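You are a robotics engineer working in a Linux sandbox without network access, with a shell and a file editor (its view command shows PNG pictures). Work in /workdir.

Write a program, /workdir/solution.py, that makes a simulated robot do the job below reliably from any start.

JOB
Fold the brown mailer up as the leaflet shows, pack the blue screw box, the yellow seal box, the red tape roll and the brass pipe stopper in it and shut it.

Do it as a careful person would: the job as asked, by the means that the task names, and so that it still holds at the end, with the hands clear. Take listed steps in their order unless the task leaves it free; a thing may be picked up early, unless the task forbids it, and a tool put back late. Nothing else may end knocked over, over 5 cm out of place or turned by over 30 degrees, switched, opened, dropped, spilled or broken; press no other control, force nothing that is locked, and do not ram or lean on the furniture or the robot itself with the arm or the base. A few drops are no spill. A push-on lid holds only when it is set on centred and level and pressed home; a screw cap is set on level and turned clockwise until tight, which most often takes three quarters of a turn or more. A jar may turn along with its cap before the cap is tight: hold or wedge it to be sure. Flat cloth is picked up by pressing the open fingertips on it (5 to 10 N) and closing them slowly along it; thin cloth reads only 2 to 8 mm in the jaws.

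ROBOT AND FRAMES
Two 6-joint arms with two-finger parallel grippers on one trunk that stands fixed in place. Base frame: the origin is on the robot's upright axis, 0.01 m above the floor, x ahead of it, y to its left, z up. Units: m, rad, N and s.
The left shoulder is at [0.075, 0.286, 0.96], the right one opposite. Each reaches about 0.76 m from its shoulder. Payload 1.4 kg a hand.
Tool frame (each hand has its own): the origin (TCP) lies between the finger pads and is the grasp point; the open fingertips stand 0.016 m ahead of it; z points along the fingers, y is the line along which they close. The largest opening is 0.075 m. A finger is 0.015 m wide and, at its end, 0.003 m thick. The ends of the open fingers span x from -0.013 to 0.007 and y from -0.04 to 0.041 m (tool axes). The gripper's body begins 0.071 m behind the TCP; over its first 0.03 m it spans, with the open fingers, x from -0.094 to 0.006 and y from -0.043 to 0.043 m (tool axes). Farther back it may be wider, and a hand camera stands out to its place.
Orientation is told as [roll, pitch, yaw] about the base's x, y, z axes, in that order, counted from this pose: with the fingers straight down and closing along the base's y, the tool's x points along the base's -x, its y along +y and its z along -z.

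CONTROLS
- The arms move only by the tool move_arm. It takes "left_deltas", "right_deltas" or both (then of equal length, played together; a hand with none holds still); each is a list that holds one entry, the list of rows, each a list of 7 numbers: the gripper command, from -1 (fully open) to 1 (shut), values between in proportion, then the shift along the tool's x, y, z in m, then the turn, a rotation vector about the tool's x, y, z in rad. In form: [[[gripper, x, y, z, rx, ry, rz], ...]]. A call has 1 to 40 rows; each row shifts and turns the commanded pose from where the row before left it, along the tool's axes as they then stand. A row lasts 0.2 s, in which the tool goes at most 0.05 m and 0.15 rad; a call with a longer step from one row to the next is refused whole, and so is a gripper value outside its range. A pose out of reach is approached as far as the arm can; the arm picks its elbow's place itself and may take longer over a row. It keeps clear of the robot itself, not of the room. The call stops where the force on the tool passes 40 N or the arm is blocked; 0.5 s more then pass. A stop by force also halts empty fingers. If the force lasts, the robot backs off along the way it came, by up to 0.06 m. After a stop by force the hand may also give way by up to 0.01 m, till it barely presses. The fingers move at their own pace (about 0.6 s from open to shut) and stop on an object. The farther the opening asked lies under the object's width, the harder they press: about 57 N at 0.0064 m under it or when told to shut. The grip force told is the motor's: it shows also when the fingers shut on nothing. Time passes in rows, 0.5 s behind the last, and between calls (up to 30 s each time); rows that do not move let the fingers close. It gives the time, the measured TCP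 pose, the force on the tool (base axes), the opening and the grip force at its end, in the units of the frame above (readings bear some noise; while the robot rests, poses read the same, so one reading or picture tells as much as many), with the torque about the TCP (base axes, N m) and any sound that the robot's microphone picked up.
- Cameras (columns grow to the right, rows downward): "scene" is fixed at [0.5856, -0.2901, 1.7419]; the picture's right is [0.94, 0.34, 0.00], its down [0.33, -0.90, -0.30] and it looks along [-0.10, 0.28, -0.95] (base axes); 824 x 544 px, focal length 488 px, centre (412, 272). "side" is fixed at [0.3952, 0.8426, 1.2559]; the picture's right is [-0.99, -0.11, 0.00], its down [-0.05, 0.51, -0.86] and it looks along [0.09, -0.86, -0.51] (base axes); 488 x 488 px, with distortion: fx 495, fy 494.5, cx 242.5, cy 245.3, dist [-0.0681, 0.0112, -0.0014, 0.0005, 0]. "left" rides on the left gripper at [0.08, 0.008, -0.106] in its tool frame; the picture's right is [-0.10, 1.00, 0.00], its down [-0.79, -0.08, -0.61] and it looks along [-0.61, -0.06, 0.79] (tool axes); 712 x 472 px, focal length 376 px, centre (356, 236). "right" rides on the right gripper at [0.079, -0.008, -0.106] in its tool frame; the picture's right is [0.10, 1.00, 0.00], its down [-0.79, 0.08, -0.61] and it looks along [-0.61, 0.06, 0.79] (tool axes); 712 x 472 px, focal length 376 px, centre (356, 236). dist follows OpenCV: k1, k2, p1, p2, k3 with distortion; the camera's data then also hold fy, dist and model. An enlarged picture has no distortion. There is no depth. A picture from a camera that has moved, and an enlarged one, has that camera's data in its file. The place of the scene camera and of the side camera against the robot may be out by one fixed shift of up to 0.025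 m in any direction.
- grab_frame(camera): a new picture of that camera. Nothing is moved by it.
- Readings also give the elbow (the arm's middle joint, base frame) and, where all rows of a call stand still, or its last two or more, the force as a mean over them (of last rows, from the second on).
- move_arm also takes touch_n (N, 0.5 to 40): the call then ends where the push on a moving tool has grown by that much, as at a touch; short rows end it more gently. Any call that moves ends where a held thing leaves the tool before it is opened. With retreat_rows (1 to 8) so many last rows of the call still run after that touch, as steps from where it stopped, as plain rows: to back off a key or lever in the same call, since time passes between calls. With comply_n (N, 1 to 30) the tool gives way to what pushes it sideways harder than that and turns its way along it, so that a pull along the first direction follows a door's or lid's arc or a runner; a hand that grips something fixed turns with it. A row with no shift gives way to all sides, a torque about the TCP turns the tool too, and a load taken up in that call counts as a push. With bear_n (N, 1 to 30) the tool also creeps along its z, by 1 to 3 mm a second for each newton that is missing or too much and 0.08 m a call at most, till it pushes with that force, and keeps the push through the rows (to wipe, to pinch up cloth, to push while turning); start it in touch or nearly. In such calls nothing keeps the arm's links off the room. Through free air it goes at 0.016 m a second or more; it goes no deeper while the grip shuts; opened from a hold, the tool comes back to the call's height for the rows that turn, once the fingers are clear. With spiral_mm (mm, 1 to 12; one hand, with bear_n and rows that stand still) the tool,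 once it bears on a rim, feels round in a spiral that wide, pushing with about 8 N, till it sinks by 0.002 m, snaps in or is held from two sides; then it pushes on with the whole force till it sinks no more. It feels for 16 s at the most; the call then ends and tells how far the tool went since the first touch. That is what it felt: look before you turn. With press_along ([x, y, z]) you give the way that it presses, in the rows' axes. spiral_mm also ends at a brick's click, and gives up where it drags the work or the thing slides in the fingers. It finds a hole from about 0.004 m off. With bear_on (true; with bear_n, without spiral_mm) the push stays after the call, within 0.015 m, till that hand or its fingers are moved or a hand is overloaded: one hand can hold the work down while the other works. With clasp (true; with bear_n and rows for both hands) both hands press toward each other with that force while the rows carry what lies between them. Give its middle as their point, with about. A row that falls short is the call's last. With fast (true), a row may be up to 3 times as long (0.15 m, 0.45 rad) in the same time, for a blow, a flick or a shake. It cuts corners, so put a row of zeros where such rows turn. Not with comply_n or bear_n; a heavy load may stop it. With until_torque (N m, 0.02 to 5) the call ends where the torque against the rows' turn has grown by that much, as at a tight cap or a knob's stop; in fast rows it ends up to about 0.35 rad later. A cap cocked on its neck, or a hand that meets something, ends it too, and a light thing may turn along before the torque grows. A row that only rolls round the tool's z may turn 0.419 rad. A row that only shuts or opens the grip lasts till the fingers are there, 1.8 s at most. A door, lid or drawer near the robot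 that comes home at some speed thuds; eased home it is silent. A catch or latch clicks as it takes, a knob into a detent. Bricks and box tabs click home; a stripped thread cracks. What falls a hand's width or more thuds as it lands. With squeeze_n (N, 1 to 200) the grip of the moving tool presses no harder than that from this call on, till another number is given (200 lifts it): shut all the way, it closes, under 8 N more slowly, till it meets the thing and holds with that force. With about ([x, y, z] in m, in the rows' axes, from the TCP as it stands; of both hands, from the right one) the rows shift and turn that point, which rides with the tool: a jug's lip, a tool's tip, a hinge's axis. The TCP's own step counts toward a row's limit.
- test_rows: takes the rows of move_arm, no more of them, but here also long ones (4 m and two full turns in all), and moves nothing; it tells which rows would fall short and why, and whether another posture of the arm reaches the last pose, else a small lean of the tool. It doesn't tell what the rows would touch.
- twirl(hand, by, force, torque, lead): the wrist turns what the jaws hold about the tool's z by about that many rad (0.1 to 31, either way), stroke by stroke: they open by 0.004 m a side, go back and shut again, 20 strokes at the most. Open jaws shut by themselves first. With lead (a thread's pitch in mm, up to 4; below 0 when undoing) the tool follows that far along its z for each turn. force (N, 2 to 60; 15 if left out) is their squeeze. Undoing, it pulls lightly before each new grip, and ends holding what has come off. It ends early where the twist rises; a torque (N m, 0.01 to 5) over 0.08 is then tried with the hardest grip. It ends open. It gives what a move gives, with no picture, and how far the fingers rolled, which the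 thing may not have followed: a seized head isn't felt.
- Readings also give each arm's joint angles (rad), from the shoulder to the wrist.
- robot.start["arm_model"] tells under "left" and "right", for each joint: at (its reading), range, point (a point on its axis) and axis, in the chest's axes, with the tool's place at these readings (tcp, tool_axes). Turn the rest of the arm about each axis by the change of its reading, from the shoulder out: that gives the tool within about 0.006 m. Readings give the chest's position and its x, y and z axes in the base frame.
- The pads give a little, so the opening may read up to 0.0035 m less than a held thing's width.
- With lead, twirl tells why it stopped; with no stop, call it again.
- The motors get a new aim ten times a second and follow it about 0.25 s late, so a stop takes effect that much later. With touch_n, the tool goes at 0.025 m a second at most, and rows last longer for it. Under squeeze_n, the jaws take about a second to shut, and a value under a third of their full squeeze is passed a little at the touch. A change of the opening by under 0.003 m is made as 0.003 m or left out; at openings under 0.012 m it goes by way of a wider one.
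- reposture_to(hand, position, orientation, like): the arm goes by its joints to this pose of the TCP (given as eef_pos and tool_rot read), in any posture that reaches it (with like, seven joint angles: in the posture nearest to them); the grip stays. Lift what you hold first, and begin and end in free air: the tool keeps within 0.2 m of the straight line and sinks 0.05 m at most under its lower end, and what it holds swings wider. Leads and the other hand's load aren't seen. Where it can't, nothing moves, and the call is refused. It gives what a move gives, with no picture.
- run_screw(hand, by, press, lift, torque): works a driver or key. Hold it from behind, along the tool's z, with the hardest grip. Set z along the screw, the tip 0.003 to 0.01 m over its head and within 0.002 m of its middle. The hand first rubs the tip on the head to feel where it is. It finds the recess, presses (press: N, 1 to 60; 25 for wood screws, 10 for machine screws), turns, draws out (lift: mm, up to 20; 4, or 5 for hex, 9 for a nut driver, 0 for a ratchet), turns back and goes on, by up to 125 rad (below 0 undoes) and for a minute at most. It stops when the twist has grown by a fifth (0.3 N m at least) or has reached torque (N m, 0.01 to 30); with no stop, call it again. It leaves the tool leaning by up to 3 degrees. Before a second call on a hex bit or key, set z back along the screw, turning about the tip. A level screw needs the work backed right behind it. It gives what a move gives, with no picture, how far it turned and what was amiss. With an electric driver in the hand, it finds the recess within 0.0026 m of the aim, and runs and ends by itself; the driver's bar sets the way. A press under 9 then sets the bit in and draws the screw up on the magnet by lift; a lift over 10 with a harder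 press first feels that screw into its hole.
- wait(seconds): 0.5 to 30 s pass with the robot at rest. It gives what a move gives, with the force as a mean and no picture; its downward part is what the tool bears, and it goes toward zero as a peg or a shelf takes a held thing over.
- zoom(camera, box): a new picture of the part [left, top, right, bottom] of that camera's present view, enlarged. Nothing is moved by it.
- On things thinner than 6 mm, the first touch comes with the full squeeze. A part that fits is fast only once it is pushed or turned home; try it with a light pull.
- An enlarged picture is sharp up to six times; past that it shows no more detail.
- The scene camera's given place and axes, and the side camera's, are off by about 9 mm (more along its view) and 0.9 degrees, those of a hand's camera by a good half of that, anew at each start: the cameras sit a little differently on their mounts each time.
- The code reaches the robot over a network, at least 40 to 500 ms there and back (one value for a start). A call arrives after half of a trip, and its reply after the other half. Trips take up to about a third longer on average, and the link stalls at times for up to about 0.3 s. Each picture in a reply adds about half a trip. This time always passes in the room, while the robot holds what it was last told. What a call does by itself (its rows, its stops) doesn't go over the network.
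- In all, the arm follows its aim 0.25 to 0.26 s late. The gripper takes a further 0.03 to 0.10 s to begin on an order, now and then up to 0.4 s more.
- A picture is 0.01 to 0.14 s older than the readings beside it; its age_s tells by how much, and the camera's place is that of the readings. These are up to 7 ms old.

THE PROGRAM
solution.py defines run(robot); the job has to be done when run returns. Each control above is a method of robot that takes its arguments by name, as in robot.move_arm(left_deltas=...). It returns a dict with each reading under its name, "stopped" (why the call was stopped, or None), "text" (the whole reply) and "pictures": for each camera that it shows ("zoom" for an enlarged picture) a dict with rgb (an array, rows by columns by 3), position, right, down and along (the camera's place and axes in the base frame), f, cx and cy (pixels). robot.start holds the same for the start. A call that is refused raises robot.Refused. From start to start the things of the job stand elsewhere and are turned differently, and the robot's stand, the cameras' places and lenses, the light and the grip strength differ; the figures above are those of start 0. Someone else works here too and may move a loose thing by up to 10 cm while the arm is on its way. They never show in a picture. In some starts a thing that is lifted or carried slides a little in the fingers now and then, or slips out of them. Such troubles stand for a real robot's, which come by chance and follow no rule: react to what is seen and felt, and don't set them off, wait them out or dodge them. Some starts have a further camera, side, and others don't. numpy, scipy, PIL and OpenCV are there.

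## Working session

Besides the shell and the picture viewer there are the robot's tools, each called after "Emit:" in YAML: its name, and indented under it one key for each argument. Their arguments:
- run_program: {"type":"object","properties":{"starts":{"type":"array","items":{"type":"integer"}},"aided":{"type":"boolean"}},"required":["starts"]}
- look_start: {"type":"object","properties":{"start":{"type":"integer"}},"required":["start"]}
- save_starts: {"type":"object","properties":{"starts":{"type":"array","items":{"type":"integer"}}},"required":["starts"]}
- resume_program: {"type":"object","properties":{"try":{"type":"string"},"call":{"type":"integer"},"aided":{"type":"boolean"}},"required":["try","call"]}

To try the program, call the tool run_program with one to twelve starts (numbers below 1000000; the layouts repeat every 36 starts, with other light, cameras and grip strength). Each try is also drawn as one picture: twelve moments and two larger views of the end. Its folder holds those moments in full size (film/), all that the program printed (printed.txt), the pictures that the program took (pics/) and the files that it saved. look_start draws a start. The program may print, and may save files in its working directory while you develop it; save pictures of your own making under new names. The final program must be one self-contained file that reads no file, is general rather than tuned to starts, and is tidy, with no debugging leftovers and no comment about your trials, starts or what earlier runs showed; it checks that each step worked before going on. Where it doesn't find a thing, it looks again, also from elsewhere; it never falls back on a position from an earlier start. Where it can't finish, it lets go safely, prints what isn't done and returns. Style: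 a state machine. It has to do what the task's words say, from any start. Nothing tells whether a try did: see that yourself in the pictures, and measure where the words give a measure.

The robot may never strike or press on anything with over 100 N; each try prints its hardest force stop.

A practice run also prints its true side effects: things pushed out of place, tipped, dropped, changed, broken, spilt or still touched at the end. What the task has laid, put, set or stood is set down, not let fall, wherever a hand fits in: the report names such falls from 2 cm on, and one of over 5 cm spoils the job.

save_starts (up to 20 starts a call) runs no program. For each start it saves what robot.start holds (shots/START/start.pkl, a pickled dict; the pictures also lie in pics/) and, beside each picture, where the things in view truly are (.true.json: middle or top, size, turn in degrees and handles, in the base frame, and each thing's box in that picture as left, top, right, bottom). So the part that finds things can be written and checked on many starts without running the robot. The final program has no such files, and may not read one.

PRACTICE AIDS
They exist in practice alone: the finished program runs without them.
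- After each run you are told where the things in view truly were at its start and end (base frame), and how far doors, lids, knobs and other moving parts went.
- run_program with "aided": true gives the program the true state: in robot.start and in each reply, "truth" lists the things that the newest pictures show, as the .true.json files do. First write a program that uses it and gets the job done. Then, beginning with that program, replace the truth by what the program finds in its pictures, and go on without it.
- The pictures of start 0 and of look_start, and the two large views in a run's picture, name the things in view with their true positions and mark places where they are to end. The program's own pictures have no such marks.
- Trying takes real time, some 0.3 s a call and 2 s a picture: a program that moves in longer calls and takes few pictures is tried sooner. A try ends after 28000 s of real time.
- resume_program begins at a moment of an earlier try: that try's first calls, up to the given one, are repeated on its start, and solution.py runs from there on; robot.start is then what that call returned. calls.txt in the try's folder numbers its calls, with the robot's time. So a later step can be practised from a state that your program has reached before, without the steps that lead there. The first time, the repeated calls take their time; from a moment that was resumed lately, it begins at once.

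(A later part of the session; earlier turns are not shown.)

```bash
cd /workdir && ls && wc -l src/*.py && cat solution.py
```

```text
__pycache__
bodyfit.py
build.py
cal33.pkl
calfit.py
dev.py
devx.py
dry.py
feas.py
flex.pkl
flexfit.py
full.py
gfit.py
gfit2.py
guard.pkl
guard0.pkl
kin.py
lg
lib.py
model.py
mont.py
ops.py
pic.py
pics
pnp.py
pnp5.pkl
prim.py
rect.py
runs
search.py
shots
solution.py
src
st.py
start0
t_lid.py
t_vis.py
tab.py
tab2.py
tips.py
top.py
top2.py
v.py
  108 src/10_geometry.py
  142 src/20_arm.py
  136 src/30_mailer.py
  211 src/40_vision.py
  222 src/50_cell.py
  519 src/60_hands.py
 1338 total
import sys; sys.path.insert(0,'/workdir')
from devx import *
np.set_printoptions(precision=1,suppress=True)
def run(robot):
    c=make(robot,36,39); c.height=755.2
    for a in c.arms.values(): a.tip=Z*17.2
    def do(f,*a): c.p('==',c.n,f.__name__,*[x for x in a if isinstance(x,str)]); f(*a)
    try:
        c.go(390,90,-47)
        c.lifts('left inner wall','right inner wall','left back ear','right back ear','front wall','tuck')
        for n,t in (('tuck',108),('left back ear',163),('right back ear',163),('front wall',158)): do(c.bend,n,t)
        c.angles['left front ear']=c.angles['right front ear']=-10
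        do(c.raise_back,'left',False); c.angles['back wall']=39
        do(c.tow,level(418,105,c.height,-90))
        for s in SIDES: do(c.swing_ear,s+' front ear'); do(c.clinch_ear,s+' front ear')
        do(c.raise_back,'left',True)
        do(c.raise_side,'right','left'); c.verbose=1
        do(c.roll,'right'); c.verbose=0
        l=c.arms['left']; s=Step(l.pose(),40); c.move({'left':[s,s,s.back(80,40)]})
        do(c.raise_side,'left','right'); c.verbose=1
        do(c.roll,'left')
        for h in SIDES: s=Step(c.arms[h].pose(),30); c.move({h:[s,s,s.back(90,30)]})
        do(c.tow,level(450,60,c.height,-90)); c.see()
        c.p('==',c.n); c.look('left',{'lid':range(-12,20,4),'tuck':range(32,72,4)})
        do(c.fold_wings); c.see('wings',(0,0,80),160)
        do(c.shut_lid); c.see('end')
    except Setback as e: c.p('SETBACK',e); c.see()
    c.save()
```

```bash
cd /workdir && cat src/10_geometry.py src/20_arm.py src/30_mailer.py
```

```text
"""Folds a flat mailer blank into a box, packs four things into it and shuts it.

Lengths are in mm, forces in N; angles are in degrees except for joint angles.
"""
import re
from dataclasses import dataclass, field, replace
from itertools import product

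import cv2
import numpy as np
from scipy import ndimage
from scipy.optimize import least_squares
from scipy.spatial.distance import cdist
from scipy.spatial.transform import Rotation

# ---------------------------------------------------------------- geometry

DEG = np.pi / 180
X, Y, Z = np.eye(3)


def sin(angle):
    return np.sin(angle * DEG)


def cos(angle):
    return np.cos(angle * DEG)


def dot(a, b):
    return (a * b).sum(-1)


def cross(a, b):
    a, b = np.asarray(a), np.asarray(b)
    return a[..., [1, 2, 0]] * b[..., [2, 0, 1]] - a[..., [2, 0, 1]] * b[..., [1, 2, 0]]


def norm(v):
    return np.sqrt(np.square(v).sum(-1))


def unit(v):
    v = np.asarray(v, float)
    return v / np.maximum(norm(v), 1e-9)[..., None]


def turn(axis, radians, origin=(0, 0, 0)):
    """Frames at origin, turned about the coordinate axis of that number."""
    radians = np.asarray(radians, float)
    out = np.zeros(radians.shape + (4, 4))
    i, j = (axis + 1) % 3, (axis + 2) % 3
    out[..., axis, axis] = out[..., 3, 3] = 1
    out[..., i, i] = out[..., j, j] = np.cos(radians)
    out[..., j, i] = np.sin(radians)
    out[..., i, j] = -np.sin(radians)
    out[..., :3, 3] = origin
    return out


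def shift(x=0., y=0., z=0.):
    return turn(0, 0, (x, y, z))


def level(x, y, z, yaw):
    return turn(2, yaw * DEG, (x, y, z))


def heading(frame):
    return np.arctan2(frame[1, 0], frame[0, 0]) / DEG


def axes(origin, x, z):
    """The frame with this z axis whose x axis lies nearest to the one given."""
    y = unit(cross(z, x))
    out = shift(*origin)
    out[:3, :3] = np.c_[cross(y, unit(z)), y, unit(z)]
    return out


def from_vector(v):
    out = shift(*v[:3])
    out[:3, :3] = Rotation.from_rotvec(np.asarray(v[3:6]) * DEG).as_matrix()
    return out


def to_vector(frame):
    return np.r_[frame[:3, 3], Rotation.from_matrix(frame[:3, :3]).as_rotvec() / DEG]


inv = np.linalg.inv


def apply(frame, points):
    return np.asarray(points, float) @ frame[:3, :3].T + frame[:3, 3]


def between(a, b, part):
    return a @ from_vector(to_vector(inv(a) @ b) * part)


def box_distance(points, low, high):
    d = np.maximum(np.asarray(low) - points, points - np.asarray(high))
    return norm(np.maximum(d, 0)) + np.minimum(d.max(-1), 0)


class Setback(Exception):
    """A step did not work."""
# ---------------------------------------------------------------- arms

SIDES = ('left', 'right')
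OPEN = 75
TIP = np.array([0, 0, 17.2])
PALM = np.array([7, 0, -66.])
SERVO = np.array([250, 300, 200, 12.8, 12.8, 10.2])         # N m / rad
FLEX = np.array([.04, .04, .04, .35, .45, .4]) * DEG        # behind the motors, per N m
PLAY = np.array([.1, .1, .15, .2, .2, .2]) * DEG
MASSES = [(1, 1.47, (0, 0, 130)), (2, .98, (120, 0, 55)), (3, .47, (60, 0, 50)),
          (4, .4, (35, 0, 0)), (5, .75, (5, 0, 75))]
TRUNK = [((-200, -432, 790), (166, 432, 882)), ((-140, -40, 0), (5, 40, 2000))]
FINGER = np.array([(1, 1, 12, 3), (3, 3, -4, 4), (-17, 3, -4, 4), (0, 6, -22, 6), (-33, 6, -22, 6),
                   (-2, 8, -40, 8), (-25, 8, -40, 8), (-49, 8, -40, 8), (-5, 11, -58, 11),
                   (-45, 11, -58, 11), (-85, 11, -62, 11), (-3, 13, -76, 12), (-45, 13, -76, 12),
                   (-87, 13, -76, 12)], float)
BLADES = 16     # so many of an arm's balls, the first ones, stand for the blades of the fingers


@dataclass
class Step:
    """Where the tool shall truly be, the force that it shall exert with its point `at`, and a torque in N m."""
    pose: np.ndarray
    width: float
    force: np.ndarray = field(default_factory=lambda: np.zeros(3))
    at: np.ndarray = field(default_factory=lambda: TIP)
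    angles: dict = field(default_factory=dict)      # the folds that have changed by this step
    torque: np.ndarray = field(default_factory=lambda: np.zeros(3))

    def moved(self, by):
        return replace(self, pose=by @ self.pose)

    def back(self, distance, width):
        return replace(self, pose=self.pose @ shift(z=-distance), width=width, force=np.zeros(3))

    def folding(self, angles):
        return replace(self, angles=angles)


def rod(a, b, radius, count):
    return np.c_[np.linspace(a, b, count), np.full(count, radius)]


def carried(frames, point):
    return (frames[..., :3, :3] @ np.asarray(point, float)[..., None])[..., 0] + frames[..., :3, 3]


class Arm:
    """Kinematics, give and calibration of one arm; all of it works on stacks of poses too."""

    def __init__(self, side, start):
        self.side = side
        self.sign = 1 if side == 'left' else -1
        self.shoulder = np.array([60, 300 * self.sign, 960.])
        self.low, self.high = np.delete(start['arm_model'][side]['range'], 2, 0).T
        self.offset, self.flex, self.tip = np.zeros(6), FLEX, TIP
        self.note(start)
        self.mount = inv(self.read) @ camera_pose(start['pictures'][side])
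        self.drawn_mount = self.mount.copy()
        self.order, self.opening = self.read, self.width

    def note(self, reply):
        def reading(name):
            return np.array(reply[f'{self.side}_{name}'])
        self.read = shift(*reading('eef_pos') * 1000)
        self.read[:3, :3] = Rotation.from_euler('xyz', reading('tool_rot')).as_matrix() * [-1, 1, -1]
        self.force, self.torque = reading('ft_force'), reading('wrist_torque')
        self.width = float(reading('width')) * 1000

    def links(self, q):
        s, q = self.sign, np.moveaxis(q, -1, 0)
        out = [turn(2, -s * q[0], self.shoulder)]
        for step in (turn(1, q[1], (20, 0, 0)), turn(1, q[2] - np.pi / 2, (0, 0, 264)),
                     turn(1, q[3], (245, 0, 60)), turn(2, s * (q[4] - np.pi / 2), (74, 0, 0)),
                     turn(1, np.pi / 2) @ turn(2, -s * q[5]), shift(44, 0, 166.3)):
            out.append(out[-1] @ step)
        return out

    def tool(self, q):
        return self.links(q)[-1]

    def joints(self, pose):
        s, x, z = self.sign, pose[..., :3, 0], pose[..., :3, 2]
        wrist = pose[..., :3, 3] - 44 * x - 166.3 * z - self.shoulder
        outward = unit(wrist * [1, 1, 0])
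        across = cross(Z, outward)
        lean = np.clip(dot(z, across), -1, 1)
        link = unit(z - lean[..., None] * across)
        under = cross(across, link)
        far, high = dot(wrist - 74 * link, outward) - 20, (wrist - 74 * link)[..., 2]
        upper, fore = 264, np.hypot(245, 60)
        bend = np.arccos(np.clip((far ** 2 + high ** 2 - upper ** 2 - fore ** 2) / (2 * upper * fore), -1, 1))
        second = np.arctan2(far, high) - np.arctan2(fore * np.sin(bend), upper + fore * np.cos(bend))
        third = bend + np.arctan2(60, 245)
        return np.stack([-s * np.arctan2(outward[..., 1], outward[..., 0]), second, third,
                         np.arctan2(-link[..., 2], dot(link, outward)) - second - third + np.pi / 2,
                         np.pi / 2 + s * np.arcsin(lean),
                         -s * np.arctan2(dot(cross(under, x), z), dot(under, x))], -1)

    def leeway(self, q):
        """How far, in rad, the joints are from their stops and the elbow from being stretched."""
        return np.minimum(np.minimum(q - self.low, self.high - q).min(-1), q[..., 2] - .5)

    def torques(self, links, point, force, torque=(0, 0, 0)):
        s = self.sign
        lines = [(2, -s), (1, 1), (1, 1), (1, 1), (2, s), (2, -s)]
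        return np.stack([k * dot(link[..., :3, i], cross(point - link[..., :3, 3], force) / 1000 + torque)
                         for link, (i, k) in zip(links, lines)], -1)

    def sag(self, q, load=0.):
        """What the joints truly stand at beyond their readings."""
        links = self.links(q)
        for k, mass, centre in MASSES:
            load = load + self.torques(links, carried(links[k], centre), -9.81 * mass * Z) * (np.arange(6) <= k)
        return self.offset + self.flex * load + PLAY * np.tanh(load / .2)

    def pose(self, loaded=True):
        """The tool's true pose by the last readings."""
        q = self.joints(self.read)
        load = self.torques(self.links(q), self.read[:3, 3], self.force, self.torque)
        return self.tool(q + self.sag(q, load * loaded))

    def aim(self, steps):
        """For each step the true joint angles, and those that have to be ordered for it."""
        poses = np.array([step.pose for step in steps])
        q = self.joints(poses)
        load = self.torques(self.links(q), carried(poses, [step.at for step in steps]),
                            -np.array([step.force for step in steps]), -np.array([step.torque for step in steps]))
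        return q, q - self.sag(q, load) - load / SERVO

    def balls(self, q, width):
        """Centres and radii of balls that cover the arm, from the fingertips up."""
        half = np.r_[FINGER + [0, width / 2, 0, 0],
                     [(x, y, -76, 12) for x in (-3, -30, -60, -87) for y in (10, 32)]]
        hand = np.r_[np.stack([half, half * [1, -1, 1, 1]], 1).reshape(-1, 4),
                     rod((-44, 0, -105), (-44, 0, -170), 30, 4), rod((0, 0, -125), (60, 0, -125), 8, 4),
                     [(89, 0, -118, 24)]]
        parts = [(6, hand), (3, rod((74, 0, 45), (74, 0, 85), 32, 3)), (3, rod((0, 0, 0), (40, 0, 50), 38, 3)),
                 (2, rod((10, 0, 60), (215, 0, 60), 35, 7)), (1, rod((0, 0, 90), (0, 0, 264), 42, 5))]
        links = self.links(q)
        return (np.concatenate([carried(links[k][..., None, :, :], part[:, :3]) for k, part in parts], -2),
                np.concatenate([part[:, 3] for _, part in parts]))
# ---------------------------------------------------------------- the mailer
# Its frame lies in the middle of the base: x toward the right wall, y toward the lid, z up.

CARD = 2.8
SIGN = {'left': -1, 'right': 1}


@dataclass
class Panel:
    parent: str
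    pivot: tuple        # a point on the crease
    outward: tuple      # from the crease across the panel, as the blank lies flat
    outline: list       # counterclockwise


def mirrored(outline):
    return [(-x, y) for x, y in reversed(outline)]


def cut_panels():
    def whole(half):
        return half + mirrored(half)
    panels = {
        'base': Panel('', (0, 0), (0, 1), whole([(93.2, -56.5), (93.2, 56.5)])),
        'front wall': Panel('base', (0, -56.5), (0, -1),
                            whole([(4, -110.8), (8, -113.5), (11, -120.7), (90, -120.7), (90, -56.5)])),
        'back wall': Panel('base', (0, 56.5), (0, 1), whole([(90, 56.5), (90, 121.5)])),
        'lid': Panel('back wall', (0, 121.5), (0, 1), whole([(82, 121.5), (82, 231.3)])),
        'tuck': Panel('lid', (0, 231.3), (0, 1),
                      whole([(77.3, 231.3), (77.3, 269), (75.7, 277), (71.4, 283.4), (65, 287.8), (57, 289.3)]))}
    ear = [(90, 59.5), (138, 59.5), (142, 63.5), (142, 102.7), (117.8, 116.8), (90, 118.7)]
    right = {
        'front ear': ('front wall', (90, -80), [(x, -y) for x, y in reversed(ear)]),
        'back ear': ('back wall', (90, 80), ear),
        'outer wall': ('base', (93.2, 0),
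                       [(93.2, -56.5), (97, -57.7), (158.2, -57.7), (158.2, 57.7), (97, 57.7), (93.2, 56.5)]),
        'wall top': ('{} outer wall', (158.2, 0), [(158.2, -53.7), (165.2, -53.5), (165.2, 53.5), (158.2, 53.7)]),
        'inner wall': ('{} wall top', (165.2, 0), [(165.2, -53.5), (227, -50.7), (227, 50.7), (165.2, 53.5)]),
        'wing': ('lid', (82, 187), [(82, 123.7), (91, 125), (100, 128.5), (109.5, 135), (119, 144),
                                    (128.5, 156), (137.7, 170.5), (137.7, 204.5), (82, 224)])}
    for (side, k), (name, (parent, (x, y), outline)) in product(SIGN.items(), right.items()):
        panels[f'{side} {name}'] = Panel(parent.format(side), (k * x, y), (k, 0),
                                         outline if k > 0 else mirrored(outline))
    return panels


PANELS = cut_panels()
NAMES = list(PANELS)
SLOTS = [[(x, y), (x, y + 23.6), (x + 4.7, y + 23.6), (x + 4.7, y)] for x in (-88.7, 84) for y in (-41.3, 17.7)]


def draw_plan():
    """The number of the panel at each half millimetre of the flat blank, or -1."""
    plan = np.full((1200, 1200), -1, np.int16)
    for number, outline in [*enumerate(panel.outline for panel in PANELS.values()), *product([-1], SLOTS)]:
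        cv2.fillPoly(plan, [np.round(np.array(outline) * 2 + 600).astype(np.int32)], number)
    return plan


PLAN = draw_plan()


def panel_at(points):
    column, row = np.moveaxis(np.clip(np.round(points[..., :2] * 2 + 600), 0, 1199).astype(int), -1, 0)
    return PLAN[row, column]


def sample_edges():
    """Points along the rims of all panels: panel number, place, outward direction, cut or crease."""
    rows = []
    for number, outline in [*enumerate(panel.outline for panel in PANELS.values()), *product([0], SLOTS)]:
        corners = np.c_[outline, np.zeros(len(outline))]
        for a, b in zip(corners, np.roll(corners, -1, 0)):
            along = unit(b - a)
            if norm(b - a) > 8:
                rows += [(number, *a + along * s, *cross(along, Z)) for s in np.arange(2, norm(b - a) - 1.5, 3)]
    rows = np.array(rows)
    rows = rows[(abs(rows[:, 1]) < 226) | (abs(abs(rows[:, 2]) - 29.5) > 13)]       # leave the tabs out
    return rows[:, 0].astype(int), rows[:, 1:4], rows[:, 4:], panel_at(rows[:, 1:4] + rows[:, 4:]) < 0


EDGE_PANEL, EDGE_POINT, EDGE_OUT, EDGE_CUT = sample_edges()


def panel_frames(angles):
    """What takes each panel from its place in the flat blank to where these fold angles put it."""
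    frames = {'': np.eye(4)}
    for name, panel in PANELS.items():
        x, y = panel.outward
        fold = turn(abs(x), (y - x) * angles.get(name, 0) * DEG, (*panel.pivot, 0))
        frames[name] = frames[panel.parent] @ fold @ shift(-panel.pivot[0], -panel.pivot[1])
    return np.array([frames[name] for name in NAMES])


def first_hit(frames, eye, points):
    """Where the rays from the eye through the points first meet card: 1 is at the point."""
    nearest = np.full(len(points), np.inf)
    for number, back in enumerate(inv(frames)):
        start, way = apply(back, eye), (points - eye) @ back[:3, :3].T
        part = -start[2] / np.where(abs(way[:, 2]) < 1e-9, 1e-9, way[:, 2])
        hit = (part > 0) & (panel_at(start + part[:, None] * way) == number)
        nearest = np.minimum(nearest, np.where(hit, part, np.inf))
    return nearest


BOUNDS = np.array([[[[*pick(panel.outline, 0), k * CARD / 2]] for panel in PANELS.values()]
                   for pick, k in ((np.min, -1), (np.max, 1))])


def card_distance(frames, points):
    local = (points.reshape(-1, 3) - frames[:, None, :3, 3]) @ frames[:, :3, :3]
    return box_distance(local, *BOUNDS).min(0).reshape(points.shape[:-1])


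def span(name):
    """How far a panel reaches from its crease."""
    panel = PANELS[name]
    return dot(np.subtract(panel.outline, panel.pivot), panel.outward).max()


def crease(name, angles=None, along=0):
    """The frame of a panel's crease: x outward in its parent's plane, y along it, z to the inside."""
    panel = PANELS[name]
    parent = panel_frames(angles or {})[NAMES.index(panel.parent)]
    return parent @ axes((*panel.pivot, 0), (*panel.outward, 0), Z) @ shift(y=along)


def rest_after(angle):
    """The angle to which a crease springs back from this one."""
    return max(0, .6 * (angle - 15))


def moment(name, angle):
    """The N mm that it takes to bend a crease on to this angle."""
    length = np.ptp(dot(np.array(PANELS[name].outline), PANELS[name].outward[::-1]))
    return 2.8 * length * (angle - rest_after(angle)) * DEG
```

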